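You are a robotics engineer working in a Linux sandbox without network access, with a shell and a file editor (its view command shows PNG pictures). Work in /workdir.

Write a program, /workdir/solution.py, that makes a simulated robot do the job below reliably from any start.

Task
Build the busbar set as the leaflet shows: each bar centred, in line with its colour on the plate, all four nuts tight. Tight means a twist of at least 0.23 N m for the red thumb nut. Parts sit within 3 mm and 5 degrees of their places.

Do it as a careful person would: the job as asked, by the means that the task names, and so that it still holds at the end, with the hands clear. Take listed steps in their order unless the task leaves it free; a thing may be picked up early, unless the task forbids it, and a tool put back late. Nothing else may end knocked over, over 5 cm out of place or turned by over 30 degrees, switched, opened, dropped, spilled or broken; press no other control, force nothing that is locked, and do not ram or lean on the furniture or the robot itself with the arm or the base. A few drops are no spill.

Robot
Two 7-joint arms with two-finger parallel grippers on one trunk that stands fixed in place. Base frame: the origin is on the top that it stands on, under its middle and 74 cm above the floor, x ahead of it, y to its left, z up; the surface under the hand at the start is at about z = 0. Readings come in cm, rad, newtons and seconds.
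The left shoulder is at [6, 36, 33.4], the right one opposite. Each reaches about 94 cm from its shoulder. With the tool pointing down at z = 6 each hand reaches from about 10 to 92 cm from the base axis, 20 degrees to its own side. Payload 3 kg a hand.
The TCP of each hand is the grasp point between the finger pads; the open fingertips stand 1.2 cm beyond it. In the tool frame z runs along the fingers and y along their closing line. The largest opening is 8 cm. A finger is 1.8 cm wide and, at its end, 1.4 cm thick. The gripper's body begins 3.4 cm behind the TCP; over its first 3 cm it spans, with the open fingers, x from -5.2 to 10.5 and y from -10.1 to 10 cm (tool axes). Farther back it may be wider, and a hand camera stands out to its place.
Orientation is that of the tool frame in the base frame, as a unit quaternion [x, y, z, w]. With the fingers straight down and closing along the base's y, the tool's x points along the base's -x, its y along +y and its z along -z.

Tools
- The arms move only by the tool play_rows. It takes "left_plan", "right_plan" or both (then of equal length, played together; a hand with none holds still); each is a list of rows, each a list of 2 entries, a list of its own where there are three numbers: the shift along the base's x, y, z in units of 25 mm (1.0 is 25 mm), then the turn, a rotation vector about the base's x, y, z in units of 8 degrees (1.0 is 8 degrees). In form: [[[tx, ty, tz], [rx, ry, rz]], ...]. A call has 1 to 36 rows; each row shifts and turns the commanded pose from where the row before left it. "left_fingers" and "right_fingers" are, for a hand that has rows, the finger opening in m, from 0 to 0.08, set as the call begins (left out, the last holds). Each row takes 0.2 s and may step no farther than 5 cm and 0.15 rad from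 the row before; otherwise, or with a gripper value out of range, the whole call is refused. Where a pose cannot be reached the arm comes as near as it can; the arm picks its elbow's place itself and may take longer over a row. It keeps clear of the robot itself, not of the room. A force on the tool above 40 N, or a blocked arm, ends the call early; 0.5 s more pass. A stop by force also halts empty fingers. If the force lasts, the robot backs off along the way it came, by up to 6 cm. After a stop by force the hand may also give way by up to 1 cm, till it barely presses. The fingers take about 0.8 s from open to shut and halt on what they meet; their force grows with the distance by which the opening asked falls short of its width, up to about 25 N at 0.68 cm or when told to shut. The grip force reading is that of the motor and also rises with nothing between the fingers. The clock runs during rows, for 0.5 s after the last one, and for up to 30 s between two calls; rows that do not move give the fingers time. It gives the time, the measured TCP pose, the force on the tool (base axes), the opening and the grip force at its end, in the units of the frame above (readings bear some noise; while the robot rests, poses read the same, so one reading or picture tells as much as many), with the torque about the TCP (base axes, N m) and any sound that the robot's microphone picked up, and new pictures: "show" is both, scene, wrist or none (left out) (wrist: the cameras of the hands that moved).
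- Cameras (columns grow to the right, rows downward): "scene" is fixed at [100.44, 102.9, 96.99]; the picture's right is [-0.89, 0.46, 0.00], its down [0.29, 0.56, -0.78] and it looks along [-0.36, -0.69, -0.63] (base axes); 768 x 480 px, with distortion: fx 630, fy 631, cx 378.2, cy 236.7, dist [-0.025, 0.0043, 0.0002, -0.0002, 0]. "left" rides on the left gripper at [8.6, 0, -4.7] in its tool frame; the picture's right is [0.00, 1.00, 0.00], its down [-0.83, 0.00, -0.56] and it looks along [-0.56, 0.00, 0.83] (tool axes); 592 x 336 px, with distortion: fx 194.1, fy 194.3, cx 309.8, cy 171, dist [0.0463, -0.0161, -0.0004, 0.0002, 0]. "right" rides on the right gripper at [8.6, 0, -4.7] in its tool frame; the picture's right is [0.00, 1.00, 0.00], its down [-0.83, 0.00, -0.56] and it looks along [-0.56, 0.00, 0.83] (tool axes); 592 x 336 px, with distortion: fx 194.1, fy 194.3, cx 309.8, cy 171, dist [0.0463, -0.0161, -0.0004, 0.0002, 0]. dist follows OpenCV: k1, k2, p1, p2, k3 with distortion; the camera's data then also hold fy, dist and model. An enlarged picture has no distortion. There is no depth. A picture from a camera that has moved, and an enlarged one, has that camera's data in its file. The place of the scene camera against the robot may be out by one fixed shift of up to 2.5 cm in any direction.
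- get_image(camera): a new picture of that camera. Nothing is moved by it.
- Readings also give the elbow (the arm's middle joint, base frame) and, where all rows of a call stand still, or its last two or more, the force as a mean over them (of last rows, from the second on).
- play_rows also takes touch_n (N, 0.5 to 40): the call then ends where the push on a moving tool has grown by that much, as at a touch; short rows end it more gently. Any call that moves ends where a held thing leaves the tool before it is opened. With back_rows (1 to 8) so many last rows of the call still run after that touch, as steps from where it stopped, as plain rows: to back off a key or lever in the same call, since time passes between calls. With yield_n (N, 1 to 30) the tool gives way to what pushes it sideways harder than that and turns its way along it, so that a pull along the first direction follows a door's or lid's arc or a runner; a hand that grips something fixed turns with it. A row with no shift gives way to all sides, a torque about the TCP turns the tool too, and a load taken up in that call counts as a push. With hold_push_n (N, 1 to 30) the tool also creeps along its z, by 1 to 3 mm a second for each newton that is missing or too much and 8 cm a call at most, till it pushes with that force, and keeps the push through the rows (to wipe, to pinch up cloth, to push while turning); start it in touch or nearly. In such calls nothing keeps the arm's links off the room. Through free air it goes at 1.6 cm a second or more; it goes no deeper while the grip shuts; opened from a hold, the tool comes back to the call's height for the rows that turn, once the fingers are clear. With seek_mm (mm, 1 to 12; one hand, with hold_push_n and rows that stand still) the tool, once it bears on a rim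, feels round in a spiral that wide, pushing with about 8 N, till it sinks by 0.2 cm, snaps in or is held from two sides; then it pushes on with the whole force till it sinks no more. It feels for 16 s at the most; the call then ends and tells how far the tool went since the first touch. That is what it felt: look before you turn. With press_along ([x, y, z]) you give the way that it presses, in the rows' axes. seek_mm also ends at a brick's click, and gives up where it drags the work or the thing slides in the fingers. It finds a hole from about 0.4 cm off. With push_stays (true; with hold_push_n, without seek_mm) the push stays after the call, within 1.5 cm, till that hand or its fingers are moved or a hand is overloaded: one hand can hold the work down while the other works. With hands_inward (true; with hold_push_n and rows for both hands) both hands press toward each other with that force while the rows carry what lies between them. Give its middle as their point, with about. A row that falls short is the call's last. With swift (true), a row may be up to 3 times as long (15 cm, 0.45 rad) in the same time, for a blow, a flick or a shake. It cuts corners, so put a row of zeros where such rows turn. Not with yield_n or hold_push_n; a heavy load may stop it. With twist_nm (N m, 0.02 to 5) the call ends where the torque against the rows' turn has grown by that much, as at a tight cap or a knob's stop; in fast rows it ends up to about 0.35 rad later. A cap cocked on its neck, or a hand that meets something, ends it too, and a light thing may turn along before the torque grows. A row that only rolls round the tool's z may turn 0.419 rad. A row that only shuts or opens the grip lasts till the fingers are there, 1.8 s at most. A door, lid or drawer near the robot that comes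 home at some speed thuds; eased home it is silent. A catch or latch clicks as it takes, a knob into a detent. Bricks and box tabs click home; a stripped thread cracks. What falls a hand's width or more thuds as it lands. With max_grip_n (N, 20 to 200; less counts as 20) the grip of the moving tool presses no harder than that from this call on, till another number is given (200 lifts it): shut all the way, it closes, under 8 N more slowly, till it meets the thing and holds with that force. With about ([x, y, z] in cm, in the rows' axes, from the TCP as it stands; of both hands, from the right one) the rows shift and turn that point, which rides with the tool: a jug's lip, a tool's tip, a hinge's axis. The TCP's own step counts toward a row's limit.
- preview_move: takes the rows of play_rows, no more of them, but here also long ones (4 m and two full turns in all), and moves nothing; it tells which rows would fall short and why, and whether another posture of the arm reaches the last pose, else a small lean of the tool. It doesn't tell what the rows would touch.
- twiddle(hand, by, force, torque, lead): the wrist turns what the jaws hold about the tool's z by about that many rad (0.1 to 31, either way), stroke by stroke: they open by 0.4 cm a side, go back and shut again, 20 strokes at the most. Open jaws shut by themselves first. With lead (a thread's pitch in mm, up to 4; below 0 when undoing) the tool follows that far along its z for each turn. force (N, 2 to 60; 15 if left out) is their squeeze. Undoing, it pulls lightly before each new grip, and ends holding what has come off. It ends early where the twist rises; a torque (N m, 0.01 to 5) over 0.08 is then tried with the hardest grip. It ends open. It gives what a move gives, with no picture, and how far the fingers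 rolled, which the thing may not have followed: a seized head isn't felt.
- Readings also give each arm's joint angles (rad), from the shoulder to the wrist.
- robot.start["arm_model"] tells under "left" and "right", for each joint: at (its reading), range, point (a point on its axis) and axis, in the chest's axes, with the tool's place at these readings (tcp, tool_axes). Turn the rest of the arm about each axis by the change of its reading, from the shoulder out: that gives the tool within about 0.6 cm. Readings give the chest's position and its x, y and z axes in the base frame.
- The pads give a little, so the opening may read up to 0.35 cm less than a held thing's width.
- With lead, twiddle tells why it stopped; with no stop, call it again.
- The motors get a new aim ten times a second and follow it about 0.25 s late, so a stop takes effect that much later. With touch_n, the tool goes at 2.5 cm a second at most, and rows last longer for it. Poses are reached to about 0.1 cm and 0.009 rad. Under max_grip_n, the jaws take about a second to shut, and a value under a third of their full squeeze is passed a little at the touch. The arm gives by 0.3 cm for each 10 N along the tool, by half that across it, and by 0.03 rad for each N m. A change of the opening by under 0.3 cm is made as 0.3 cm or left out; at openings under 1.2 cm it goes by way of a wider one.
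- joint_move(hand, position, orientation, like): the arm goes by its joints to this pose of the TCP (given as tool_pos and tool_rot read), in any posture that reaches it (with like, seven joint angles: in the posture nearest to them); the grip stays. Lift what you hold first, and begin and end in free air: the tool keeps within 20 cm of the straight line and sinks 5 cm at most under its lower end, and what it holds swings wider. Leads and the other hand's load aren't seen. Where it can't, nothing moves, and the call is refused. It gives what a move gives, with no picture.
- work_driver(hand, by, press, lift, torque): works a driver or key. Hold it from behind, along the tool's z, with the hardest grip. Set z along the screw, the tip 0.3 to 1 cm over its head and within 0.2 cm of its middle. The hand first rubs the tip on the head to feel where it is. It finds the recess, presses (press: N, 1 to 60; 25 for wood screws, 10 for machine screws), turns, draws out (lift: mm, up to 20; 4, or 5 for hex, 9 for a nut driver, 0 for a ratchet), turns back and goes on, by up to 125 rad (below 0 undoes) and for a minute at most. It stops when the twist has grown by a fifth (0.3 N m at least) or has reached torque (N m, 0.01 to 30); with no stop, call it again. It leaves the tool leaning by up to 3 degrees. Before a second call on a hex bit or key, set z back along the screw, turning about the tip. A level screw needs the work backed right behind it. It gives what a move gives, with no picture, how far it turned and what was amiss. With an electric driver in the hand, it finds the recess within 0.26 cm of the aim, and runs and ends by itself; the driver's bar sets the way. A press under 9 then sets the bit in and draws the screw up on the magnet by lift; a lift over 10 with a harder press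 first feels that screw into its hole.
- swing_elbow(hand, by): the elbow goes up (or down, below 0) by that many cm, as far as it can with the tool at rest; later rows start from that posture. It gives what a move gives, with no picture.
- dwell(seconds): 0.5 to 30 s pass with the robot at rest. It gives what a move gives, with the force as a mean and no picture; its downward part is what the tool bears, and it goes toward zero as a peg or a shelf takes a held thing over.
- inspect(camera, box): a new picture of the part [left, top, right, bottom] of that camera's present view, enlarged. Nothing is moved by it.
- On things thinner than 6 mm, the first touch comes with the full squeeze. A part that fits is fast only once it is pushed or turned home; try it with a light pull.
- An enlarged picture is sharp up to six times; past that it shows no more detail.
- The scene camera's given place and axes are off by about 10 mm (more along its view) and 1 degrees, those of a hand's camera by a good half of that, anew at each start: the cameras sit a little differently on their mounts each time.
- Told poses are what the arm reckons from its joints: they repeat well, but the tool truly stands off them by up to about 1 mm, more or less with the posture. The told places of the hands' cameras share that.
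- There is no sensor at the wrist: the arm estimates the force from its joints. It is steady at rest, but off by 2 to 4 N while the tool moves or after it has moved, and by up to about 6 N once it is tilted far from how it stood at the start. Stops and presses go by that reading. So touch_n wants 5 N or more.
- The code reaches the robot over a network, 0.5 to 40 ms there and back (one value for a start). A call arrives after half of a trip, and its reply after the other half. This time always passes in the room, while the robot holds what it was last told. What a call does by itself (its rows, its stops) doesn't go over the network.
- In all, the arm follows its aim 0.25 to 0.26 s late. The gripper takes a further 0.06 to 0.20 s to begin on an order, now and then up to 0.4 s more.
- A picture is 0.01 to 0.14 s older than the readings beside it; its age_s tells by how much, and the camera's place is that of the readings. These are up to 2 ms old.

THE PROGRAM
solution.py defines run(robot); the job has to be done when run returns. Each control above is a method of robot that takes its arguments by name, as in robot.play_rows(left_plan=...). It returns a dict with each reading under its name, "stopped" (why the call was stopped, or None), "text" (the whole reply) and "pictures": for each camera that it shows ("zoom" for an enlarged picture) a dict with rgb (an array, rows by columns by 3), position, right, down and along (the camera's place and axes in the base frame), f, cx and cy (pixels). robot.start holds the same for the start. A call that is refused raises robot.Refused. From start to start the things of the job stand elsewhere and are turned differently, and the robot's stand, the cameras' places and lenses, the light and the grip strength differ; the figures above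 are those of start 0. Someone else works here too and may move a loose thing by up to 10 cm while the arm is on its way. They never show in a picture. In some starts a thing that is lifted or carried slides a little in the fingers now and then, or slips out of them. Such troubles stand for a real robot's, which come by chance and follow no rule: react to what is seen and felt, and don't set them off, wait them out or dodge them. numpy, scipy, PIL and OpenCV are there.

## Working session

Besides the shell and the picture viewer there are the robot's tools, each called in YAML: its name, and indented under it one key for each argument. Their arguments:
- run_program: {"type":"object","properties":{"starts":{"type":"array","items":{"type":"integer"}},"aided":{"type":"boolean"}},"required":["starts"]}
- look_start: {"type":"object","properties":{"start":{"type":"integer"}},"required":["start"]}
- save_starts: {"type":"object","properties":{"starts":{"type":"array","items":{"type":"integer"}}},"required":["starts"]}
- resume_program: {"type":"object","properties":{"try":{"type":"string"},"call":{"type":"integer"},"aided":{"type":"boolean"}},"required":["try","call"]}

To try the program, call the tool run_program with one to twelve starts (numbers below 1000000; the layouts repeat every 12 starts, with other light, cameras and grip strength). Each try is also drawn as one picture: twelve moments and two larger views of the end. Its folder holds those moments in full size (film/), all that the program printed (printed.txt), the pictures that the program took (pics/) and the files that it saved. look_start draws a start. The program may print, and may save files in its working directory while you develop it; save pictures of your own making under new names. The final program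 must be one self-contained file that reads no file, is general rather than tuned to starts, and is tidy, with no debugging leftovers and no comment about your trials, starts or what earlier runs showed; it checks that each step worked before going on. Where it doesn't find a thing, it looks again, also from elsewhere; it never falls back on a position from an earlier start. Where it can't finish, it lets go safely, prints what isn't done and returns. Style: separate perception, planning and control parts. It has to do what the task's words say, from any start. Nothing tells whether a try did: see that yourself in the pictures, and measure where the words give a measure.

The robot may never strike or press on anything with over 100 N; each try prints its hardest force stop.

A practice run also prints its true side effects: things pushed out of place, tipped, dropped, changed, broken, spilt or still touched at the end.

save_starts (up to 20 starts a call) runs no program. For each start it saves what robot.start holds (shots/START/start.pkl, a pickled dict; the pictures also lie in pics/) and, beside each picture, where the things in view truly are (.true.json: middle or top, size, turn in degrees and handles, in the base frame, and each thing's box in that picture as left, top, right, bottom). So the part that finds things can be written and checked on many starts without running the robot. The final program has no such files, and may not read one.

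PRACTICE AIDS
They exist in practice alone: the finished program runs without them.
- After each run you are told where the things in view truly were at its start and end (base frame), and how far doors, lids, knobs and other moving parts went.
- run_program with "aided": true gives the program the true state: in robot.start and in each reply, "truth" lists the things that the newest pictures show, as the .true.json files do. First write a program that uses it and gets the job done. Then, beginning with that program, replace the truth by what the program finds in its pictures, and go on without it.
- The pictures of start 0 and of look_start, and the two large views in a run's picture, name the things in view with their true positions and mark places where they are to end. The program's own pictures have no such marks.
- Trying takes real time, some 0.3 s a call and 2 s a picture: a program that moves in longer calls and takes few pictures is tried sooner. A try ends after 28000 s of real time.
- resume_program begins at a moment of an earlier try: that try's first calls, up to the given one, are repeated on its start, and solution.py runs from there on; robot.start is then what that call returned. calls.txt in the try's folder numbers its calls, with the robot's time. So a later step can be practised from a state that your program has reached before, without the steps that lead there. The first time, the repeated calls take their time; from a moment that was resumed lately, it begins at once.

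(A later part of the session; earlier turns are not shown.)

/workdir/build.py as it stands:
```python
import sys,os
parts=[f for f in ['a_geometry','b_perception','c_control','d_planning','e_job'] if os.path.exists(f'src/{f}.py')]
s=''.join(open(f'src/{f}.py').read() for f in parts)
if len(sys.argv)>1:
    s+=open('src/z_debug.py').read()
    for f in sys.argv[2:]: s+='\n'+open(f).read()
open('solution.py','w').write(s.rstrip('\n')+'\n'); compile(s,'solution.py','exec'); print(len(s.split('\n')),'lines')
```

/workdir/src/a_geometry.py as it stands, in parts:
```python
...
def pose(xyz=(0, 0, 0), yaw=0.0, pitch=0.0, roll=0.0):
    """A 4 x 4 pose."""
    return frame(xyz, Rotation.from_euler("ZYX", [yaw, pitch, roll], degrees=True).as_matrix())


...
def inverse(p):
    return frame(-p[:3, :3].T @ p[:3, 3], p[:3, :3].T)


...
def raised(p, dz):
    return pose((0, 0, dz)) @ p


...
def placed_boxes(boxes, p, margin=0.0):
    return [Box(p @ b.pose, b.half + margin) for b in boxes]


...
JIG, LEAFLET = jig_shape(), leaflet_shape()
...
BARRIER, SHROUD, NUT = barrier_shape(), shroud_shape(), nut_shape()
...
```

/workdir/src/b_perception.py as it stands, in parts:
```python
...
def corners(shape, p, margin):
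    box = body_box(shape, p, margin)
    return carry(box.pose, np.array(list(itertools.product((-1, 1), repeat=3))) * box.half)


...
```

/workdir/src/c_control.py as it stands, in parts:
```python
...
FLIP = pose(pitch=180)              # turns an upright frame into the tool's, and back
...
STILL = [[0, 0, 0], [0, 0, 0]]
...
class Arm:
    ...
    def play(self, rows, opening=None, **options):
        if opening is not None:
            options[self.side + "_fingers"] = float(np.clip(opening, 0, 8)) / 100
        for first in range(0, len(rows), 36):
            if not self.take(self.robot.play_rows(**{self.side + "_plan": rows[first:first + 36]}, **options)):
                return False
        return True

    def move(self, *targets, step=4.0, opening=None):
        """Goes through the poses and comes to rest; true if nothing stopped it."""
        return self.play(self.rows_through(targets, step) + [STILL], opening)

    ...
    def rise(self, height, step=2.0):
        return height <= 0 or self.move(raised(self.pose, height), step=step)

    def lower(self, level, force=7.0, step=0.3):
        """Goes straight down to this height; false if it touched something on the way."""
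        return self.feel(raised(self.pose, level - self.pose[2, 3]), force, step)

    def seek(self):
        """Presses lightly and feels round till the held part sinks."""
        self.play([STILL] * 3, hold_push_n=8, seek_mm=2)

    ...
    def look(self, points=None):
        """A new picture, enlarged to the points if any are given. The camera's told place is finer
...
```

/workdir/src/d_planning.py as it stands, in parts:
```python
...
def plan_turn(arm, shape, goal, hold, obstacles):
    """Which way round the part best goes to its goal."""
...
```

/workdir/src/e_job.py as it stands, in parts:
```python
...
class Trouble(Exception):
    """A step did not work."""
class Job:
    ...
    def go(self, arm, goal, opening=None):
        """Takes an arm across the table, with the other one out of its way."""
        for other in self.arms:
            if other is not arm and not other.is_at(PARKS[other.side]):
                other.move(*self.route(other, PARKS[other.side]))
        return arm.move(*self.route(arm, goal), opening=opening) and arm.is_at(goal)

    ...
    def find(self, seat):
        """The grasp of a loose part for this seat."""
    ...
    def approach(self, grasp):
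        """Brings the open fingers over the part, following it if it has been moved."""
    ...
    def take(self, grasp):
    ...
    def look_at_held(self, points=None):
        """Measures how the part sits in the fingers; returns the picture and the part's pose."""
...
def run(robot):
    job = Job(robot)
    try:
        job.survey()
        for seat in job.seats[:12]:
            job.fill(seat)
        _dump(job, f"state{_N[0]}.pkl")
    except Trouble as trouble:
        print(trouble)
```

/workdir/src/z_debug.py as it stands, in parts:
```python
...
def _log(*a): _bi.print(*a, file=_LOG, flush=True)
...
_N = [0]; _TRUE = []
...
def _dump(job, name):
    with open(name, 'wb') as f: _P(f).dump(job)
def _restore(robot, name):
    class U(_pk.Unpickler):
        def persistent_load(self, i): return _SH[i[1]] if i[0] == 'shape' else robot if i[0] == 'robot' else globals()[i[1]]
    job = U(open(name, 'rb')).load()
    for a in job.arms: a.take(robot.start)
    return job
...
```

View /workdir/tmp/m.png

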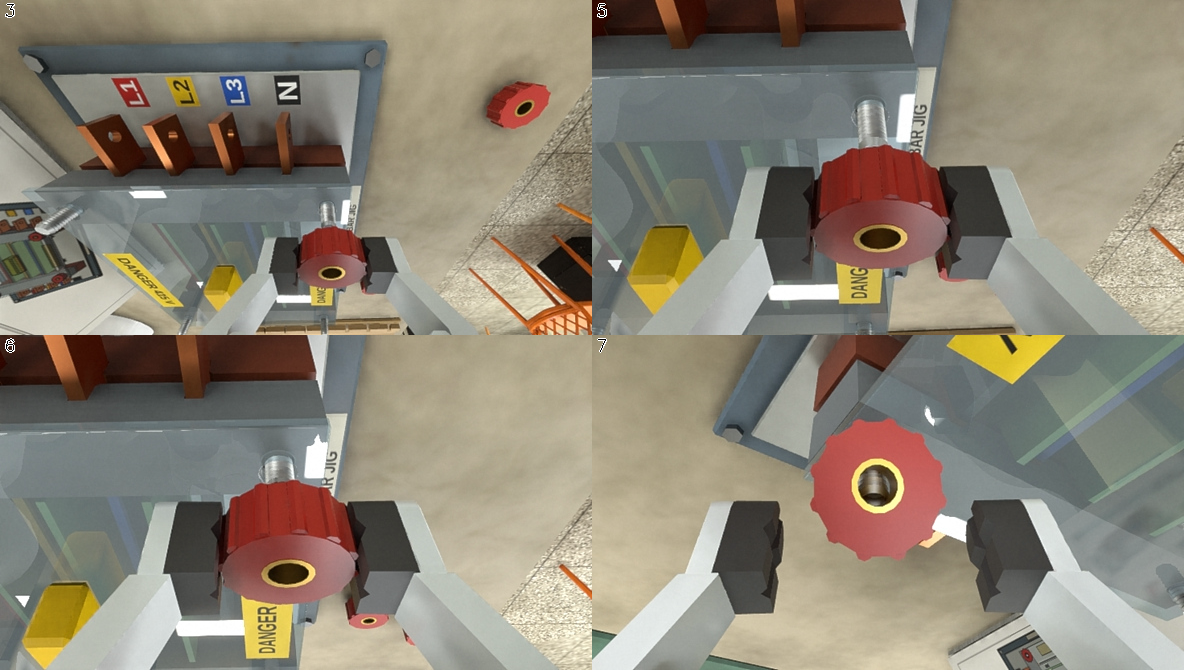

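```bash
cd /workdir && tail -22 runs/017_start8/calls.txt | cut -c1-150; grep "TRUTH" runs/016_start8/log.txt | grep -v "busbar'\|barrier\|clamp\|support\|shroud\|nut\|busbar (" | head; grep "fit jig" runs/016_start8/log.txt | cut -c1-150 | tail -42
```

```text
267 422.4 s play_rows
268 424.4 s play_rows
269 424.4 s inspect
270 427.2 s play_rows
271 427.2 s inspect
272 430.1 s play_rows
273 430.2 s inspect
274 431.2 s play_rows
275 434.3 s play_rows
276 435.4 s play_rows
277 437.0 s play_rows
278 440.5 s play_rows
279 440.6 s inspect
280 443.8 s play_rows
281 443.9 s inspect
282 445.0 s play_rows
283 445.0 s inspect
284 445.2 s inspect
285 446.8 s play_rows
286 446.9 s inspect
287 490.1 s twiddle
288 490.1 s inspect
      fit jig (49.65,-9.40,1.52|-93.72,-0.80,-0.94) q0.40 c0.20 s0.91 e[0.03 0.02 0.05] d[ 0.11  0.03 -0.23 -0.95 -0.79 -0.73]
      fit jig (62.30,-13.05,0.19|86.19,0.65,-0.75) q0.46 c0.23 s0.80 e[0.03 0.04 0.08] d[ 0.27  0.08  0.09 -0.75  0.65  0.2 ]
      fit jig (62.50,-13.33,0.25|-94.93,1.18,-0.77) q0.37 c0.05 s0.81 e[0.04 0.05 0.09] d[-0.01  0.13  0.15 -0.76  1.19 -0.92]
      fit jig (44.41,-5.24,2.03|-4.21,0.27,-0.24) q0.92 c0.87 s0.99 e[0.01 0.01 0.02] d[ 0.01 -0.07  0.06 -0.24  0.27  0.01]
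      fit jig (44.60,-5.19,2.05|-4.19,0.12,-0.16) q0.85 c0.76 s0.93 e[0.01 0.01 0.02] d[ 0.06 -0.01  0.08 -0.16  0.12 -0.3 ]
      fit jig (45.88,-4.92,2.04|-4.17,0.15,0.10) q0.93 c0.73 s0.82 e[0.01 0.01 0.02] d[-0.02 -0.04  0.07  0.1   0.15  0.06]
      fit jig (46.28,-6.03,2.05|-4.14,-0.29,0.21) q0.95 c0.90 s0.91 e[0.01 0.01 0.01] d[-0.07 -0.06  0.08  0.21 -0.29  0.08]
      fit jig (45.38,-5.40,1.21|-4.82,0.11,0.04) q0.90 c0.74 s0.94 e[0.01 0.01 0.02] d[ 0.02 -0.05  0.04  0.08  0.15  0.04]
      fit jig (45.39,-5.44,1.24|-4.87,0.19,-0.04) q0.91 c0.88 s0.95 e[0.01 0.01 0.02] d[ 0.03  0.05 -0.06  0.    0.23 -0.02]
      fit jig (45.08,-5.69,1.21|-4.81,0.01,-0.22) q0.91 c0.78 s0.82 e[0.01 0.01 0.02] d[ 0.01  0.03  0.18 -0.18  0.05  0.05]
      fit jig (45.30,-6.05,1.23|-4.84,-0.29,-0.02) q0.90 c0.86 s0.98 e[0.01 0.01 0.02] d[-0.01 -0.04 -0.07  0.01 -0.25  0.01]
      fit jig (45.35,-5.75,1.31|-4.89,-0.06,-0.00) q0.91 c0.72 s0.61 e[0.01 0.01 0.01] d[-0.03 -0.03  0.01 -0.01 -0.02 -0.08]
      fit jig (45.34,-5.76,1.30|-4.88,-0.05,0.00) q0.89 c0.76 s0.62 e[0.01 0.01 0.01] d[-0.04 -0.04  0.   -0.   -0.01 -0.06]
      fit jig (45.37,-5.76,1.32|-4.83,-0.04,-0.01) q0.93 c0.90 s0.95 e[0.01 0.01 0.01] d[-0.01 -0.04  0.02 -0.01 -0.   -0.02]
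      fit jig (45.44,-5.73,1.31|-4.83,-0.02,0.09) q0.88 c0.80 s0.49 e[0.01 0.01 0.01] d[ 0.06  0.01  0.01  0.09  0.02 -0.01]
      fit jig (45.42,-5.72,1.29|-4.85,-0.02,0.10) q0.86 c0.83 s0.49 e[0.01 0.01 0.01] d[ 0.04  0.01 -0.01  0.09  0.02 -0.03]
      fit jig (45.39,-5.68,1.31|-4.78,-0.06,0.05) q0.91 c0.87 s0.89 e[0.01 0.01 0.02] d[ 0.01  0.04  0.01  0.05 -0.02  0.04]
      fit jig (45.35,-5.73,1.26|-4.82,-0.01,0.04) q0.91 c0.70 s0.27 e[0.01 0.01 0.01] d[-0.04 -0.01 -0.04  0.03  0.03 -0.  ]
      fit jig (45.37,-5.74,1.31|-4.82,-0.01,0.06) q0.90 c0.93 s0.78 e[0.01 0.01 0.02] d[-0.01 -0.01  0.01  0.05  0.04 -0.  ]
      fit jig (45.35,-5.75,1.27|-4.84,-0.02,0.04) q0.91 c0.76 s0.22 e[0.01 0.01 0.01] d[-0.03 -0.03 -0.03  0.03  0.02 -0.02]
      fit jig (45.35,-5.75,1.27|-4.82,-0.02,0.04) q0.93 c0.69 s0.22 e[0.01 0.01 0.01] d[-0.03 -0.03 -0.03  0.04  0.02 -0.01]
      fit jig (45.39,-5.75,1.31|-4.84,-0.04,0.04) q0.87 c0.77 s0.77 e[0.01 0.01 0.02] d[ 0.01 -0.03  0.01  0.03  0.   -0.02]
      fit jig (45.35,-5.73,1.28|-4.77,-0.03,-0.00) q0.87 c0.74 s0.16 e[0.02 0.01 0.02] d[-0.03 -0.01 -0.02 -0.01  0.02  0.04]
      fit jig (45.37,-5.74,1.28|-4.75,-0.04,0.02) q0.84 c0.81 s0.16 e[0.02 0.01 0.02] d[-0.01 -0.01 -0.02  0.02 -0.    0.06]
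      fit jig (45.38,-5.75,1.31|-4.78,-0.04,0.02) q0.87 c0.65 s0.73 e[0.01 0.01 0.02] d[ 0.   -0.02  0.01  0.01  0.    0.03]
      fit jig (45.35,-5.71,1.27|-4.85,-0.08,0.00) q0.87 c0.78 s0.15 e[0.02 0.01 0.02] d[-0.04  0.01 -0.03 -0.   -0.04 -0.03]
      fit jig (45.39,-5.74,1.32|-4.82,-0.07,0.01) q0.91 c0.82 s0.69 e[0.01 0.01 0.02] d[ 0.01 -0.01  0.02  0.01 -0.03 -0.  ]
      fit jig (45.35,-5.73,1.27|-4.79,0.02,0.04) q0.89 c0.83 s0.27 e[0.01 0.01 0.01] d[-0.03 -0.   -0.03  0.04  0.06  0.03]
      fit jig (45.34,-5.74,1.27|-4.80,0.01,0.03) q0.90 c0.88 s0.27 e[0.01 0.01 0.01] d[-0.05 -0.02 -0.03  0.03  0.05  0.02]
      fit jig (45.38,-5.72,1.30|-4.82,-0.03,0.04) q0.91 c0.62 s0.71 e[0.01 0.01 0.02] d[-0.    0.    0.    0.03  0.01 -0.  ]
      fit jig (45.35,-5.72,1.28|-4.80,-0.04,0.02) q0.84 c0.99 s0.32 e[0.01 0.01 0.01] d[-0.03 -0.   -0.02  0.02 -0.    0.02]
      fit jig (45.38,-5.74,1.32|-4.79,-0.05,0.02) q0.87 c0.67 s0.71 e[0.01 0.01 0.02] d[-0.   -0.01  0.02  0.01 -0.01  0.03]
      fit jig (45.35,-5.73,1.29|-4.81,-0.06,0.01) q0.84 c1.00 s0.23 e[0.01 0.01 0.02] d[-0.03 -0.   -0.01  0.   -0.02  0.01]
      fit jig (45.36,-5.73,1.29|-4.84,-0.06,0.02) q0.85 c1.00 s0.24 e[0.01 0.01 0.02] d[-0.02 -0.01 -0.01  0.01 -0.02 -0.03]
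      fit jig (45.40,-5.74,1.30|-4.80,-0.06,0.04) q0.88 c0.85 s0.68 e[0.01 0.01 0.02] d[ 0.02 -0.01 -0.    0.03 -0.02  0.02]
      fit jig (45.29,-5.74,1.32|-4.95,-0.03,-0.04) q0.82 c1.00 s0.27 e[0.01 0.02 0.02] d[-0.04 -0.    0.02 -0.01  0.   -0.1 ]
      fit jig (45.32,-5.80,1.33|-4.90,-0.02,-0.06) q0.91 c0.70 s0.59 e[0.01 0.01 0.02] d[-0.01 -0.05  0.03 -0.02  0.02 -0.05]
      fit jig (45.26,-5.72,1.28|-4.82,-0.02,-0.04) q0.92 c0.00 s0.16 e[0.01 0.02 0.03] d[-0.08  0.02 -0.02 -0.    0.02  0.03]
      fit jig (45.25,-5.74,1.29|-4.79,-0.03,-0.05) q0.90 c0.00 s0.16 e[0.01 0.02 0.03] d[-0.08 -0.   -0.01 -0.01  0.01  0.06]
      fit jig (45.29,-5.76,1.32|-4.93,-0.04,0.01) q0.81 c0.56 s0.41 e[0.01 0.02 0.02] d[-0.04 -0.02  0.02  0.05 -0.   -0.08]
      fit jig (45.35,-5.79,1.26|-4.85,-0.02,-0.07) q0.78 c0.00 s0.14 e[0.02 0.01 0.02] d[ 0.02 -0.04 -0.04 -0.03  0.01  0.  ]
      fit jig (45.31,-5.72,1.27|-4.92,-0.01,-0.03) q0.79 c0.12 s0.33 e[0.02 0.01 0.02] d[-0.02  0.02 -0.03  0.01  0.03 -0.07]
```

```bash
cd /workdir && cat > exp.py <<'E'
def _main(robot):
    job=_restore(robot,'/workdir/runs/017_start8/state15.pkl')
    arm=job.held.arm
    def lk(): arm.look(corners(NUT, raised(arm.pose@inverse(job.held.hold),-1),1.5))
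    p=arm.pose.copy(); p[:2,3]=(53.53,2.05); arm.move(p)
    arm.lower(8.2); lk()
    arm.seek(); lk()
    for k in range(14):
        r=robot.twiddle(hand=arm.side,by=2.0 if k<2 else 6.28,force=15,torque=0.3,lead=1.25); arm.take(r); lk()
        _log(r['left_joint angles'])
        if r['stopped']: break
E
ls runs/017_start8/*.pkl; python3 build.py debug exp.py
```

```text
runs/017_start8/state15.pkl
runs/017_start8/state17.pkl
runs/017_start8/views.pkl
1283 lines
```

resume_program:
  try: "017_start8"
  call: 284
  aided: true

```text
start 8: the program ran to its end; ended at 684 s after 23 calls; force stops 0; side effects: none; picture: runs/018_start8/film.png
truly, at the start (base frame, cm): brown support middle [65.1, -8.8, 1.3], turned 176.0 degrees; grey clamp middle [47.6, 29.2, 1.0], turned 164.0 degrees; brown support middle [60.2, -7.1, 1.3], turned 174.0 degrees; grey clamp middle [39.7, 27.5, 1.0], turned 168.0 degrees; red busbar middle [55.3, -43.1, 1.8], turned 89.0 degrees; yellow busbar middle [63.7, -43.3, 1.8], turned 89.0 degrees; blue busbar middle [51.1, -43.0, 1.8], turned 89.0 degrees; black busbar middle [59.5, -43.2, 1.8], turned 89.0 degrees; phase barrier middle [46.9, -42.9, 3.1], turned 89.0 degrees; phase barrier middle [42.7, -42.8, 3.1], turned 89.0 degrees; phase barrier middle [38.5, -42.7, 3.1], turned 89.0 degrees; clear shroud middle [61.9, 23.3, 1.2], turned 85.0 degrees; red thumb nut middle [63.6, -24.5, 0.8], turned 109.0 degrees; red thumb nut middle [59.0, -20.7, 0.8], turned 85.0 degrees; red thumb nut middle [67.1, 5.1, 0.8], turned 64.0 degrees; red thumb nut middle [61.0, 5.4, 0.8], turned 84.0 degrees
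truly, at the end (base frame, cm): brown support middle [44.6, -14.3, 2.6], turned 85.0 degrees; grey clamp middle [46.1, 2.8, 5.7], turned -95.0 degrees; brown support middle [46.1, 2.8, 2.6], turned -95.0 degrees; grey clamp middle [44.7, -14.1, 5.7], turned -95.0 degrees; red busbar middle [40.3, -5.2, 4.1], turned 85.0 degrees; yellow busbar middle [43.6, -5.5, 4.1], turned 85.0 degrees; blue busbar middle [47.0, -5.7, 4.1], turned 85.0 degrees; black busbar middle [50.4, -6.0, 4.1], turned 85.0 degrees; phase barrier middle [42.0, -5.2, 4.0], turned 85.0 degrees; phase barrier middle [48.7, -5.9, 4.0], turned 85.0 degrees; phase barrier middle [45.4, -5.6, 4.0], turned 85.0 degrees; clear shroud middle [45.5, -5.7, 7.9], turned 85.0 degrees; red thumb nut middle [63.6, -24.5, 0.8], turned 109.0 degrees; red thumb nut middle [59.0, -20.7, 0.8], turned 85.0 degrees; red thumb nut middle [67.1, 5.1, 0.8], turned 64.0 degrees; red thumb nut middle [53.5, 2.1, 7.4], turned 178.0 degrees
 real 300
```

```bash
cd /workdir && grep -v "TRUTH.*\(busbar\|barrier\|clamp\|support\|shroud\)\|view" runs/018_start8/log.txt | cut -c1-420 | tail -n +7
```

```text
        TRUTH red thumb nut (53.5, 2.1, 9.5) 139.0 0
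    #1 t446.1 l (53.52,2.10,10.23|-94.94,0.26,0.39) w2.88 F[-0.1  1.6 -2.1] M[-0.09 -0.03 -0.04]  
        TRUTH red thumb nut (53.5, 2.1, 8.2) 138.0 0
    #2 t447.9 l (53.53,2.09,8.92|-94.94,0.26,0.39) w2.88 F[-1.  -1.  -0.3] M[ 0.24 -0.14  0.06] STOP stopped in row 6 : TOUCH 
        TRUTH red thumb nut (53.5, 2.1, 8.2) 139.0 0
    #4 t453.5 l (53.53,2.09,8.91|-94.30,0.18,0.48) w2.88 F[ 0.8 -2.1 -1.6] M[ 0.36 -0.03  0.01] STOP stopped in row 3 : it sank and bears again, or is held from two sides ['the left tool went since the first touch: [-0.01, 0.0, 0.0]']
        TRUTH red thumb nut (53.5, 2.1, 8.2) 23.0 0
    #6 t461.0 l (53.50,2.14,8.87|150.93,0.44,-0.12) w4.52 F[ 1.1 -1.1  1.4] M[ 0.26 -0.06  0.04]  ['fingers rolled: 2.007', 'strokes: 2']
[0.012, 0.585, 0.602, 2.07, -0.555, 0.641, -2.658]
        TRUTH red thumb nut (53.5, 2.1, 8.1) -92.0 0
    #8 t485.1 l (53.53,2.12,8.83|157.40,0.36,0.04) w4.52 F[ 1.  -0.7 -1.2] M[ 0.18  0.06 -0.15]  ['fingers rolled: 2.007', 'strokes: 3']
[0.005, 0.59, 0.607, 2.068, -0.559, 0.644, -2.543]
        TRUTH red thumb nut (53.5, 2.1, 8.0) -94.0 0
    #10 t514.0 l (53.55,2.12,8.66|157.16,0.34,0.52) w4.48 F[-0.7 -1.  -1.3] M[ 0.18 -0.25 -0.09]  ['fingers rolled: 6.283', 'strokes: 3']
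[-0.054, 0.62, 0.668, 2.063, -0.614, 0.656, -2.517]
        TRUTH red thumb nut (53.5, 2.1, 7.9) -96.0 0
    #12 t543.3 l (53.60,2.09,8.59|157.27,0.41,0.85) w4.48 F[ 0.6 -0.5 -0.1] M[ 0.11 -0.1  -0.01]  ['fingers rolled: 6.283', 'strokes: 3']
[-0.087, 0.639, 0.698, 2.059, -0.649, 0.661, -2.496]
        TRUTH red thumb nut (53.5, 2.1, 7.8) -98.0 0
    #14 t572.2 l (53.56,2.12,8.46|157.40,0.25,0.65) w4.48 F[ 0.6 -1.8 -1.6] M[ 0.19 -0.03 -0.05]  ['fingers rolled: 6.283', 'strokes: 3']
[-0.099, 0.649, 0.714, 2.056, -0.668, 0.672, -2.482]
        TRUTH red thumb nut (53.5, 2.1, 7.6) -98.0 0
    #16 t600.7 l (53.48,2.13,8.33|157.27,0.25,1.24) w4.48 F[ 0.1 -0.3 -1.7] M[ 0.05 -0.2  -0.12]  ['fingers rolled: 6.283', 'strokes: 3']
[-0.117, 0.658, 0.728, 2.059, -0.677, 0.67, -2.48]
        TRUTH red thumb nut (53.5, 2.1, 7.5) -98.0 0
    #18 t629.2 l (53.57,2.14,8.20|157.40,-0.16,1.55) w4.48 F[ 0.1 -0.5 -0.4] M[ 0.16 -0.11 -0.06]  ['fingers rolled: 6.283', 'strokes: 3']
[-0.127, 0.67, 0.738, 2.054, -0.679, 0.674, -2.484]
        TRUTH red thumb nut (53.5, 2.1, 7.4) -97.0 0
    #20 t658.4 l (53.52,2.14,8.20|157.97,0.31,1.58) w4.48 F[ 0.6 -1.  -1.9] M[ 0.14 -0.04 -0.16]  ['fingers rolled: 6.283', 'strokes: 3']
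[-0.131, 0.668, 0.738, 2.059, -0.686, 0.667, -2.468]
        TRUTH red thumb nut (53.5, 2.1, 7.4) 178.0 0
    #22 t684.3 l (53.54,2.11,8.15|-107.66,-1.90,-0.11) w4.48 F[ 0.4 -0.7 -1.2] M[ 0.16 -0.05  0.  ] STOP the twist at the wrist rose to the torque asked for ['fingers rolled: 1.117', 'strokes: 3', 'stopped: the twist at the wrist rose to the torque asked for']
[0.152, 0.555, 0.45, 2.082, -0.37, 0.576, -1.023]
```

```bash
cd /workdir && grep "TRUTH.*\(clamp\|shroud\|nut\)\|#" runs/018_start8/log.txt | cut -c1-100 | tail -n 32; python3 tmp/vw.py 018_start8 0 2 6 8 9 10 -p
```

```text
    #0 t445.2 l (53.51,2.36,10.24|-94.94,0.26,0.39) w2.88 F[ 1.2 -1.3 -2.6] M[ 0.29  0.05 -0.05]  ['
    #0 t445.2 r (44.93,-47.97,29.99|45.18,-0.36,-0.03) w8.00 F[0.5 0.3 1. ] M[-0.08  0.14 -0.06]  ['
        TRUTH red thumb nut (53.5, 2.1, 9.5) 139.0 0
    #1 t446.1 l (53.52,2.10,10.23|-94.94,0.26,0.39) w2.88 F[-0.1  1.6 -2.1] M[-0.09 -0.03 -0.04]  
        TRUTH red thumb nut (53.5, 2.1, 8.2) 138.0 0
    #2 t447.9 l (53.53,2.09,8.92|-94.94,0.26,0.39) w2.88 F[-1.  -1.  -0.3] M[ 0.24 -0.14  0.06] STOP
        TRUTH red thumb nut (53.5, 2.1, 8.2) 139.0 0
    #4 t453.5 l (53.53,2.09,8.91|-94.30,0.18,0.48) w2.88 F[ 0.8 -2.1 -1.6] M[ 0.36 -0.03  0.01] STOP
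        TRUTH red thumb nut (53.5, 2.1, 8.2) 23.0 0
    #6 t461.0 l (53.50,2.14,8.87|150.93,0.44,-0.12) w4.52 F[ 1.1 -1.1  1.4] M[ 0.26 -0.06  0.04]  ['
        TRUTH red thumb nut (53.5, 2.1, 8.1) -92.0 0
    #8 t485.1 l (53.53,2.12,8.83|157.40,0.36,0.04) w4.52 F[ 1.  -0.7 -1.2] M[ 0.18  0.06 -0.15]  ['f
        TRUTH red thumb nut (53.5, 2.1, 8.0) -94.0 0
    #10 t514.0 l (53.55,2.12,8.66|157.16,0.34,0.52) w4.48 F[-0.7 -1.  -1.3] M[ 0.18 -0.25 -0.09]  ['
        TRUTH red thumb nut (53.5, 2.1, 7.9) -96.0 0
    #12 t543.3 l (53.60,2.09,8.59|157.27,0.41,0.85) w4.48 F[ 0.6 -0.5 -0.1] M[ 0.11 -0.1  -0.01]  ['
        TRUTH red thumb nut (53.5, 2.1, 7.8) -98.0 0
    #14 t572.2 l (53.56,2.12,8.46|157.40,0.25,0.65) w4.48 F[ 0.6 -1.8 -1.6] M[ 0.19 -0.03 -0.05]  ['
        TRUTH red thumb nut (53.5, 2.1, 7.6) -98.0 0
    #16 t600.7 l (53.48,2.13,8.33|157.27,0.25,1.24) w4.48 F[ 0.1 -0.3 -1.7] M[ 0.05 -0.2  -0.12]  ['
        TRUTH red thumb nut (53.5, 2.1, 7.5) -98.0 0
    #18 t629.2 l (53.57,2.14,8.20|157.40,-0.16,1.55) w4.48 F[ 0.1 -0.5 -0.4] M[ 0.16 -0.11 -0.06]  [
        TRUTH grey clamp (46.1, 2.8, 5.6) -95.0 3
        TRUTH grey clamp (44.7, -14.1, 5.6) -95.0 3
        TRUTH clear shroud (45.5, -5.7, 7.8) 85.0 3
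        TRUTH red thumb nut (53.5, 2.1, 7.4) -97.0 0
    #20 t658.4 l (53.52,2.14,8.20|157.97,0.31,1.58) w4.48 F[ 0.6 -1.  -1.9] M[ 0.14 -0.04 -0.16]  ['
        TRUTH grey clamp (46.1, 2.8, 5.7) -95.0 4
        TRUTH grey clamp (44.7, -14.1, 5.7) -95.0 4
        TRUTH clear shroud (45.5, -5.7, 7.9) 85.0 4
        TRUTH red thumb nut (53.5, 2.1, 7.4) 178.0 0
    #22 t684.3 l (53.54,2.11,8.15|-107.66,-1.90,-0.11) w4.48 F[ 0.4 -0.7 -1.2] M[ 0.16 -0.05  0.  ] 
```

View /workdir/tmp/m.png

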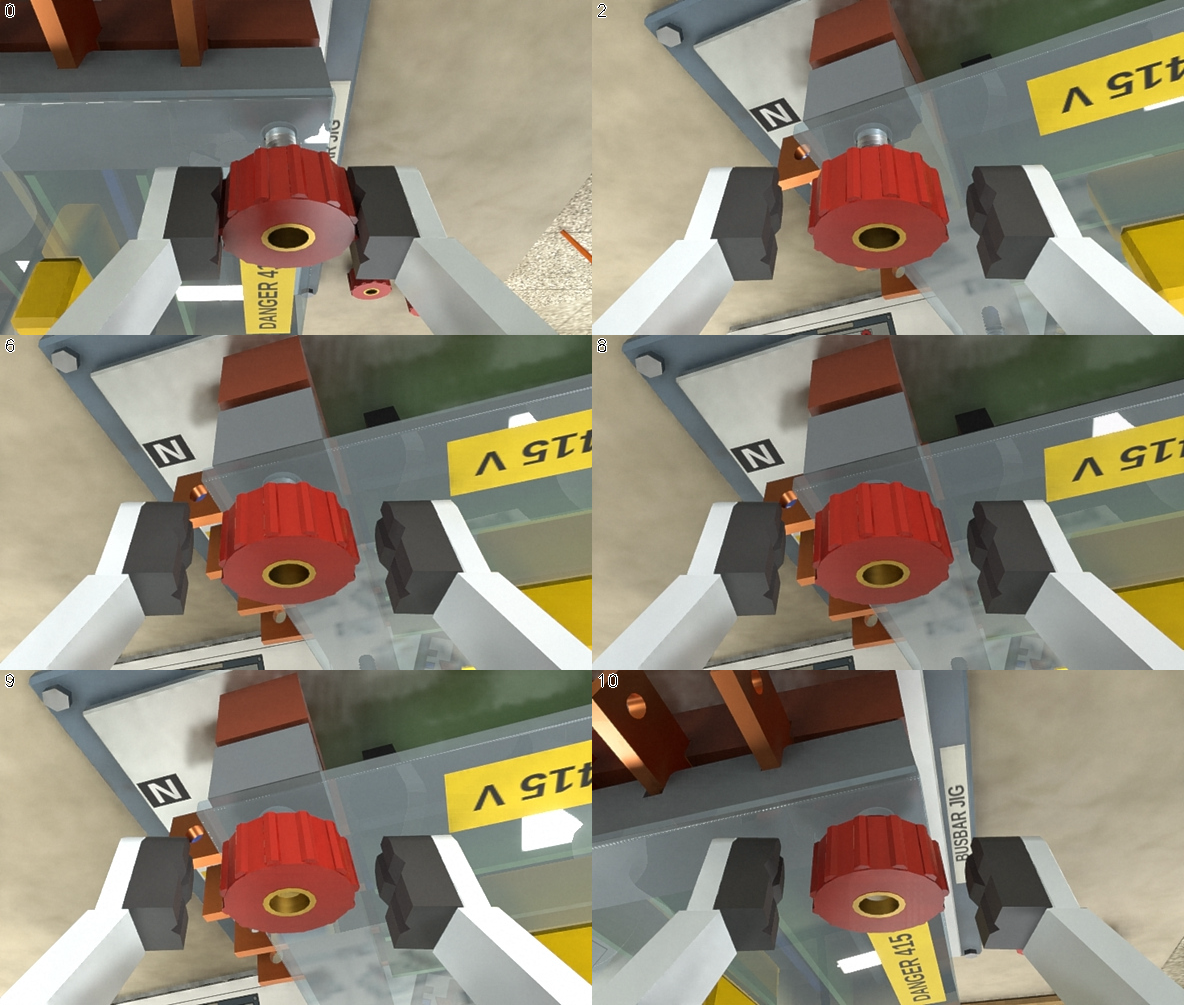

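```bash
cd /workdir
cat > exp.py <<'E'
def _main(robot):
    job=_restore(robot,'/workdir/runs/017_start8/state15.pkl')
    arm=job.held.arm
    _log([x for x in (robot.start['truth'] if isinstance(robot.start['truth'],list) else []) if 'nut' in x['name']][:1])
    def lk(): arm.look(corners(NUT, raised(arm.pose@FLIP,-2.6),1.5))
    def down():
        arm.lower(8.2)
        if arm.pose[2,3]>9.15: arm.play([STILL] * 3, hold_push_n=8, seek_mm=4)
        lk()
        if arm.pose[2,3]>9.15: raise Trouble('no')
        r=robot.twiddle(hand=arm.side,by=31,force=15,torque=0.08,lead=1.25); arm.take(r); lk()
        job.held=None; arm.rise(3)
    down()
    for seat,dx,off in zip(job.seats[13:],(0,0.2,-0.15),((0,0),(0,0),(0.2,0.1))):
        grasp=job.approach(job.find(seat)); grasp=grasp._replace(hold=pose((dx,0,0))@grasp.hold); job.take(grasp)
        arm=grasp.arm; jig=job.jigs[arm.side]
        place = seat.pose @ plan_turn(arm, seat.shape, jig @ seat.pose, job.held.hold, placed_boxes(LEAFLET.bulk, job.leaflet))
        tool = pose((*off,0))@jig @ place @ job.held.hold
        job.go(arm, raised(tool, 2.0))
        job.look_at_held(corners(NUT, arm.pose@inverse(job.held.hold),1.0))
        down()
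    _dump(job,f'state{_N[0]}.pkl')
E
python3 build.py debug exp.py; ls tmp/*.png | head -40; ls runs/00[1-4]*/ | head -60
```

```text
1294 lines
tmp/a.png
tmp/b.png
tmp/c.png
tmp/m.png
tmp/scenes0.png
tmp/scenes1.png
tmp/scenes2.png
runs/003_start1/:
calls.txt
film.png
printed.txt
solution.py

runs/004_start1/:
calls.txt
film.png
log.pkl
printed.txt
solution.py
```

resume_program:
  try: "017_start8"
  call: 284
  aided: true

```text
start 8: the program ran to its end; ended at 522 s after 9 calls; force stops 0; side effects: none; picture: runs/019_start8/film.png
truly, at the start (base frame, cm): brown support middle [65.1, -8.8, 1.3], turned 176.0 degrees; grey clamp middle [47.6, 29.2, 1.0], turned 164.0 degrees; brown support middle [60.2, -7.1, 1.3], turned 174.0 degrees; grey clamp middle [39.7, 27.5, 1.0], turned 168.0 degrees; red busbar middle [55.3, -43.1, 1.8], turned 89.0 degrees; yellow busbar middle [63.7, -43.3, 1.8], turned 89.0 degrees; blue busbar middle [51.1, -43.0, 1.8], turned 89.0 degrees; black busbar middle [59.5, -43.2, 1.8], turned 89.0 degrees; phase barrier middle [46.9, -42.9, 3.1], turned 89.0 degrees; phase barrier middle [42.7, -42.8, 3.1], turned 89.0 degrees; phase barrier middle [38.5, -42.7, 3.1], turned 89.0 degrees; clear shroud middle [61.9, 23.3, 1.2], turned 85.0 degrees; red thumb nut middle [63.6, -24.5, 0.8], turned 109.0 degrees; red thumb nut middle [59.0, -20.7, 0.8], turned 85.0 degrees; red thumb nut middle [67.1, 5.1, 0.8], turned 64.0 degrees; red thumb nut middle [61.0, 5.4, 0.8], turned 84.0 degrees
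truly, at the end (base frame, cm): brown support middle [44.6, -14.3, 2.6], turned 85.0 degrees; grey clamp middle [46.0, 2.7, 5.3], turned -95.0 degrees; brown support middle [46.1, 2.8, 2.6], turned -95.0 degrees; grey clamp middle [44.6, -14.2, 5.3], turned -94.0 degrees; red busbar middle [40.3, -5.2, 4.1], turned 85.0 degrees; yellow busbar middle [43.6, -5.5, 4.1], turned 85.0 degrees; blue busbar middle [47.1, -5.7, 4.1], turned 85.0 degrees; black busbar middle [50.4, -6.1, 4.1], turned 85.0 degrees; phase barrier middle [42.0, -5.2, 4.0], turned 85.0 degrees; phase barrier middle [48.7, -5.9, 4.0], turned 85.0 degrees; phase barrier middle [45.4, -5.6, 4.0], turned 85.0 degrees; clear shroud middle [45.3, -5.8, 7.5], turned 85.0 degrees; red thumb nut middle [63.6, -24.5, 0.8], turned 109.0 degrees; red thumb nut middle [59.0, -20.7, 0.8], turned 85.0 degrees; red thumb nut middle [67.1, 5.1, 0.8], turned 64.0 degrees; red thumb nut middle [53.5, 2.1, 7.9], turned -37.0 degrees
Traceback (most recent call last):
  File "solution.py", line 1266, in run
    try: _main(_Robot(robot))
         ~~~~~^^^^^^^^^^^^^^^
  File "solution.py", line 1286, in _main
    grasp=job.approach(job.find(seat)); grasp=grasp._replace(hold=pose((dx,0,0))@grasp.hold); job.take(grasp)
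  File "solution.py", line 1256, in w
    r = o(self, *a, **k)
  File "solution.py", line 1052, in approach
    raise Trouble(f"the hand did not get over the {part.shape.name}")
<run_path>.Trouble: the hand did not get over the nut

 real 80
```

```bash
cd /workdir && grep -v "TRUTH.*\(busbar\|barrier\|support\)\|view" runs/019_start8/log.txt | cut -c1-300 | tail -n +9 | grep -v "q0.[5-8]"
```

```text
    #0 t445.2 r (44.92,-47.98,30.01|45.18,-0.26,0.02) w8.00 F[0.5 0.3 1. ] M[-0.08  0.14 -0.06]  ['1.90 times; it has an f, cx and cy of its own']
[{'name': 'red thumb nut', 'centre': [63.6, -24.5, 0.8], 'size': [3.0, 3.0, 1.6], 'yaw': 109.0, 'tilt': 0, 'foot_top_z': [0.0, 1.6]}]
        TRUTH red thumb nut (53.6, 2.4, 8.7) 139.0 0
    #1 t446.7 l (53.55,2.35,9.42|-94.94,0.26,0.39) w2.88 F[ 0.1 -2.6 -0.4] M[ 0.35 -0.07 -0.04] STOP stopped in row 5 : TOUCH 
        TRUTH red thumb nut (53.5, 2.1, 8.2) 138.0 0
    #2 t454.0 l (53.52,2.05,8.92|-94.94,0.02,0.49) w2.88 F[ 1.  -1.   0.8] M[ 0.2  -0.02 -0.02] STOP stopped in row 3 : it sank and bears again, or is held from two sides ['the left tool went since the first touch: [-0.05, -0.28, -0.5]']
        TRUTH red thumb nut (53.5, 2.1, 7.9) -37.0 0
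    #4 t516.5 l (53.51,2.14,8.60|94.78,0.41,-0.06) w4.48 F[ 1.  -1.4 -0.4] M[ 0.21  0.14 -0.07]  ['fingers rolled: 15.533', 'strokes: 6']
    #6 t517.9 l (53.52,2.17,11.63|94.78,0.41,-0.06) w4.48 F[-0.5 -1.7 -3.2] M[ 0.31 -0.15 -0.1 ]  
  > approach call 6 real 77 left (67.08,5.08,-0.01|-60.00,0.01,-0.01) hold[0.   0.   1.55] open4.20 room1.50
    #7 t520.4 l (55.36,2.54,15.98|74.80,2.13,0.04) w8.00 F[ 0.3 -0.9 -0.9] M[ 0.18 -0.03 -0.07]  ['left hand out of reach, approached as far as the arm can: row 7 (row 7: joint 7 at its end (1 is at the shoulder); short by 0.6 cm and 0.122 rad)']
    #9 t522.0 l (55.31,2.53,15.97|74.80,2.13,0.04) w4.20 F[ 0.3 -0.8 -0.8] M[ 0.15 -0.06 -0.02]  ['left hand out of reach, approached as far as the arm can: row 2 (row 2: joint 7 at its end (1 is at the shoulder); short by 0.3 cm and 0.07 rad)']
Traceback (most recent call last):
  File "solution.py", line 1266, in run
    try: _main(_Robot(robot))
         ~~~~~^^^^^^^^^^^^^^^
  File "solution.py", line 1286, in _main
    grasp=job.approach(job.find(seat)); grasp=grasp._replace(hold=pose((dx,0,0))@grasp.hold); job.take(grasp)
  File "solution.py", line 1256, in w
    r = o(self, *a, **k)
  File "solution.py", line 1052, in approach
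    raise Trouble(f"the hand did not get over the {part.shape.name}")
<run_path>.Trouble: the hand did not get over the nut
```

```bash
cd /workdir && for s in 1 7 11 4; do echo "--- $s"; n=$(grep -n "===== fill" runs/016_start$s/log.txt | tail -1 | cut -d: -f1); tail -n +$n runs/016_start$s/log.txt | grep -v "TRUTH\|fit \|view" | cut -c1-330 | head -9; done; echo --- 3; grep -A14 "===== fill" runs/016_start3/log.txt | cut -c1-200;  echo --- 0; grep -B12 "## red bar" runs/016_start0/log.txt | cut -c1-200 | head -14
```

```text
--- 1
===== fill call 175 real 316 barrier 1
  > approach call 175 real 316 right (30.50,-46.16,0.76|94.28,-0.00,-0.00) hold[0.   0.   4.65] open1.60 room0.81
    #176 t281.3 r (32.86,-46.12,15.92|94.17,14.14,0.03) w8.01 F[ 0.1 -0.7 -2.6] M[ 0.12 -0.01 -0.03]  ["right hand out of reach, approached as far as the arm can: row 14 (row 14: the arm would meet the robot's body; short by 0.9 cm and 0.0 rad)"]
    #178 t283.0 r (32.87,-46.13,16.08|94.25,13.40,0.09) w1.61 F[-0.4 -0.5 -1.8] M[ 0.09 -0.06 -0.04]  ["right hand out of reach, approached as far as the arm can: row 2 (row 2: the arm would meet the robot's body; short by 0.5 cm and 0.052 rad)"]
## the hand did not get over the barrier
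  > approach call 178 real 320 right (30.53,-46.47,0.93|94.06,-0.14,0.00) hold[0.   0.   4.65] open1.60 room0.93
    #179 t284.2 r (32.87,-46.14,16.07|94.25,13.40,0.09) w8.01 F[-0.3 -0.5 -1.7] M[ 0.1  -0.05 -0.04]  ["right hand out of reach, approached as far as the arm can: row 1 (row 1: the arm would meet the robot's body; short by 2.4 cm and 0.017 rad)"]
    #181 t285.7 r (32.87,-46.13,16.07|94.25,13.40,0.09) w1.65 F[-0.3 -0.5 -1.8] M[ 0.09 -0.04 -0.04]  ["right hand out of reach, approached as far as the arm can: row 1 (row 1: the arm would meet the robot's body; short by 0.6 cm and 0.052 rad)"]
## the hand did not get over the barrier
--- 7
===== fill call 170 real 305 barrier 2
  > approach call 170 real 305 right (32.82,-36.37,0.79|80.45,0.03,-0.00) hold[0.   0.   4.65] open1.60 room2.60
    #171 t270.2 r (32.88,-36.46,16.00|80.46,14.23,-0.46) w7.99 F[-0.7 -2.  -1.3] M[ 0.18 -0.12  0.1 ]  
    #173 t271.5 r (32.80,-36.32,16.05|80.75,4.90,0.25) w1.62 F[ 0.3 -0.4  1.7] M[ 0.09 -0.01  0.07]  ["right hand out of reach, approached as far as the arm can: row 3 (row 3: the arm would meet the robot's body; short by 0.0 cm and 0.07 rad)"]
## the hand did not get over the barrier
  > approach call 173 real 309 right (32.85,-36.35,0.82|80.46,-0.02,-0.00) hold[0.   0.   4.65] open1.60 room2.60
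    #174 t272.8 r (32.91,-36.33,15.97|80.06,13.90,-0.48) w7.99 F[ 0.5 -1.  -0.4] M[ 0.2   0.04 -0.03]  
    #176 t274.9 r (32.86,-36.37,15.97|80.57,4.79,-0.15) w1.57 F[-0.4 -2.   1. ] M[ 0.25 -0.03  0.01]  ["right hand out of reach, approached as far as the arm can: row 4 (row 4: the arm would meet the robot's body; short by 0.0 cm and 0.052 rad)"]
## the hand did not get over the barrier
--- 11
===== fill call 233 real 398 left clamp
  > approach call 233 real 398 left (30.51,28.07,-0.05|-114.89,0.05,-0.18) hold[-1.7  0.   2.2] open4.10 room2.44
    #234 t375.9 l (31.45,29.48,16.00|-115.21,14.02,-0.22) w8.01 F[-0.5  0.6  2.5] M[-0.12 -0.32  0.03]  
    #236 t377.4 l (31.45,29.48,16.00|-115.21,14.02,-0.22) w4.11 F[-0.5  0.6  2.4] M[-0.11 -0.32  0.03]  ['left hand out of reach, approached as far as the arm can: row 1 (row 1: joint 2, 4 at its end (1 is at the shoulder); short by 0.3 cm and 0.052 rad)']
## the hand did not get over the clamp
  > approach call 236 real 404 left (30.50,28.28,-0.07|-114.81,0.12,-0.01) hold[-1.7  0.   2.2] open4.10 room2.42
    #237 t378.6 l (31.40,29.64,16.00|-114.69,14.01,-0.16) w8.01 F[0.2 0.2 2.1] M[-0.04 -0.27 -0.01]  ['left hand out of reach, approached as far as the arm can: row 1 (row 1: joint 2, 4 at its end (1 is at the shoulder); short by 0.3 cm and 0.0 rad)']
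    #239 t380.6 l (31.35,29.62,16.04|-114.71,10.76,-0.20) w4.11 F[-0.2  0.3  1.3] M[ 0.1  -0.09 -0.11]  ["left hand out of reach, approached as far as the arm can: row 3 (row 3: the arm would meet the robot's body; short by 0.1 cm and 0.122 rad)"]
## the hand did not get over the clamp
--- 4
===== fill call 240 real 433 left clamp
  > approach call 240 real 433 left (31.14,21.61,-0.06|-124.95,0.16,-0.01) hold[-1.7  0.   2.2] open4.10 room2.60
    #241 t387.4 l (32.07,22.97,16.06|-124.84,13.77,-0.32) w7.99 F[ 1.2 -0.4  0.5] M[0.15 0.07 0.11]  
    #243 t390.0 l (32.15,23.07,7.24|-124.72,0.15,-0.05) w4.10 F[-1.6 -1.3  0.8] M[ 0.09 -0.16 -0.04]  
  > take call 244 real 439 left (31.16,21.61,-0.04|-124.94,0.06,-0.00) hold[-1.7  0.   2.2] open4.10 room2.60
    #245 t391.0 l (32.16,22.95,7.22|-125.23,0.26,0.00) w4.10 F[0.  0.1 0.6] M[ 0.03  0.05 -0.01]  
    #246 t392.1 l (32.11,22.99,6.90|-125.33,0.26,0.00) w4.10 F[ 1.3 -0.7  2.1] M[0.28 0.15 0.04]  ["left hand out of reach, approached as far as the arm can: row 2 (row 2: the arm would meet the robot's body; short by 0.3 cm and 0.0 rad)"]
    #247 t392.9 l (32.12,22.98,6.95|-125.23,0.26,0.00) w4.10 F[ 1.2 -1.1  1.9] M[0.38 0.18 0.04]  ['left hand out of reach, approached as far as the arm can: row 1 (row 1: joint 4 at its end (1 is at the shoulder); short by 0.6 cm and 0.0 rad)']
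## the fingers met something on their way to the clamp
--- 3
===== fill call 32 real 84 right support
  > approach call 32 real 84 left (67.27,-0.02,-0.02|-83.81,-0.03,0.08) hold[0.   0.   2.75] open4.10 room0.86
    #33 t69.5 r (45.01,-48.00,30.03|45.18,-0.02,-0.26) w8.00 F[-2.7  0.8 -1.1] M[-0.15 -0.16 -0.06]  
    #34 t73.2 l (67.27,0.01,15.94|-83.66,13.84,-0.21) w8.00 F[ 0.2  0.4 -1.1] M[ 0.1   0.22 -0.02]  
    view 15 left f185 noise 1.7 approach
      fit support (60.98,0.37,-0.01|84.60,0.07,0.09) q0.86 c0.95 s1.00 e[0.02 0.02 0.05] d[-0.01  0.02 -0.01  0.09  0.07 -0.4 ]
      fit support (60.63,-3.35,-0.04|84.58,-0.16,0.11) q0.57 c0.96 s0.96 e[0.03 0.02 0.06] d[ 0.12  0.01 -0.04  0.11 -0.16  0.25]
      fit support (67.27,-0.01,0.00|96.12,0.04,-0.00) q1.00 c0.83 s1.00 e[0.02 0.02 0.05] d[-0.05  0.01  0.   -0.    0.04 -0.22]
    #36 t76.3 l (67.26,-0.04,7.23|-84.16,-0.09,0.24) w4.09 F[ 0.1  0.3 -0.7] M[0.14 0.   0.08]  
    view 16 left f218 noise 1.3 approach
      fit support (67.28,-0.00,-0.04|-83.93,-0.05,-0.00) q0.96 c0.45 s1.00 e[0.02 0.01 0.03] d[ 0.02  0.01 -0.04 -0.   -0.01 -0.04]
    #38 t78.5 l (67.27,-0.06,15.98|-83.90,14.01,-0.23) w8.00 F[ 1.4  0.5 -0.9] M[0.11 0.2  0.2 ]  
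    view 17 left f185 noise 1.8 approach
      fit support (60.96,0.38,-0.01|84.61,0.07,0.10) q0.87 c0.97 s1.00 e[0.02 0.02 0.05] d[-0.01  0.05 -0.01  0.1   0.07 -0.39]
      fit support (60.60,-3.54,0.09|84.51,0.18,0.08) q0.56 c0.92 s0.96 e[0.04 0.02 0.07] d[ 0.03 -0.07  0.09  0.08  0.18  0.85]
--- 0
      fit red bar (38.22,2.21,3.30|99.59,1.03,-0.59) q0.96 c0.89 s0.60 e[0.06 0.02 0.05] d[-0.02 -0.01  0.03  0.02  0.21 -0.  ]
      fit red bar (38.23,2.19,3.31|99.58,1.11,-0.59) q0.96 c0.89 s0.60 e[0.06 0.02 0.05] d[ 0.01 -0.01 -0.01  0.02  0.29 -0.01]
      hold (0.25,-0.04,1.72|0.21,-1.81,0.09)
  > release call 94 real 202
        TRUTH red busbar (38.2, 2.5, 4.1) 100.0 0
    #95 t172.4 r (38.19,2.50,4.99|99.82,-0.85,-0.48) w1.48 F[ 0.9 -0.7  1.1] M[ 0.16 -0.01 -0.07]  
    #96 t173.7 r (38.16,2.46,7.96|99.82,-0.85,-0.48) w1.48 F[ 1.1 -0.5 -1.4] M[ 0.29  0.03 -0.07]  
  > confirm call 96 real 204  red bar
    #97 t175.9 r (38.19,2.48,16.01|99.72,14.10,-0.02) w7.98 F[1.8 0.8 1.2] M[ 0.11  0.23 -0.1 ]  
    view 35 right f185 noise 1.5 confirm
      fit jig (43.43,3.03,1.30|9.74,-0.09,0.06) q0.94 c0.88 s0.76 e[0.01 0.01 0.01] d[-0.    0.    0.    0.02  0.02 -0.  ]
      fit red bar (38.23,2.50,3.14|99.73,0.19,-0.09) q0.99 c1.00 s1.00 e[0.02 0.01 0.04] d[-0.01  0.01  0.05 -0.    0.25 -0.02]
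## red bar: 3.7 mm and 0.3 degrees from its place 0.9941860465116279 1.0
```

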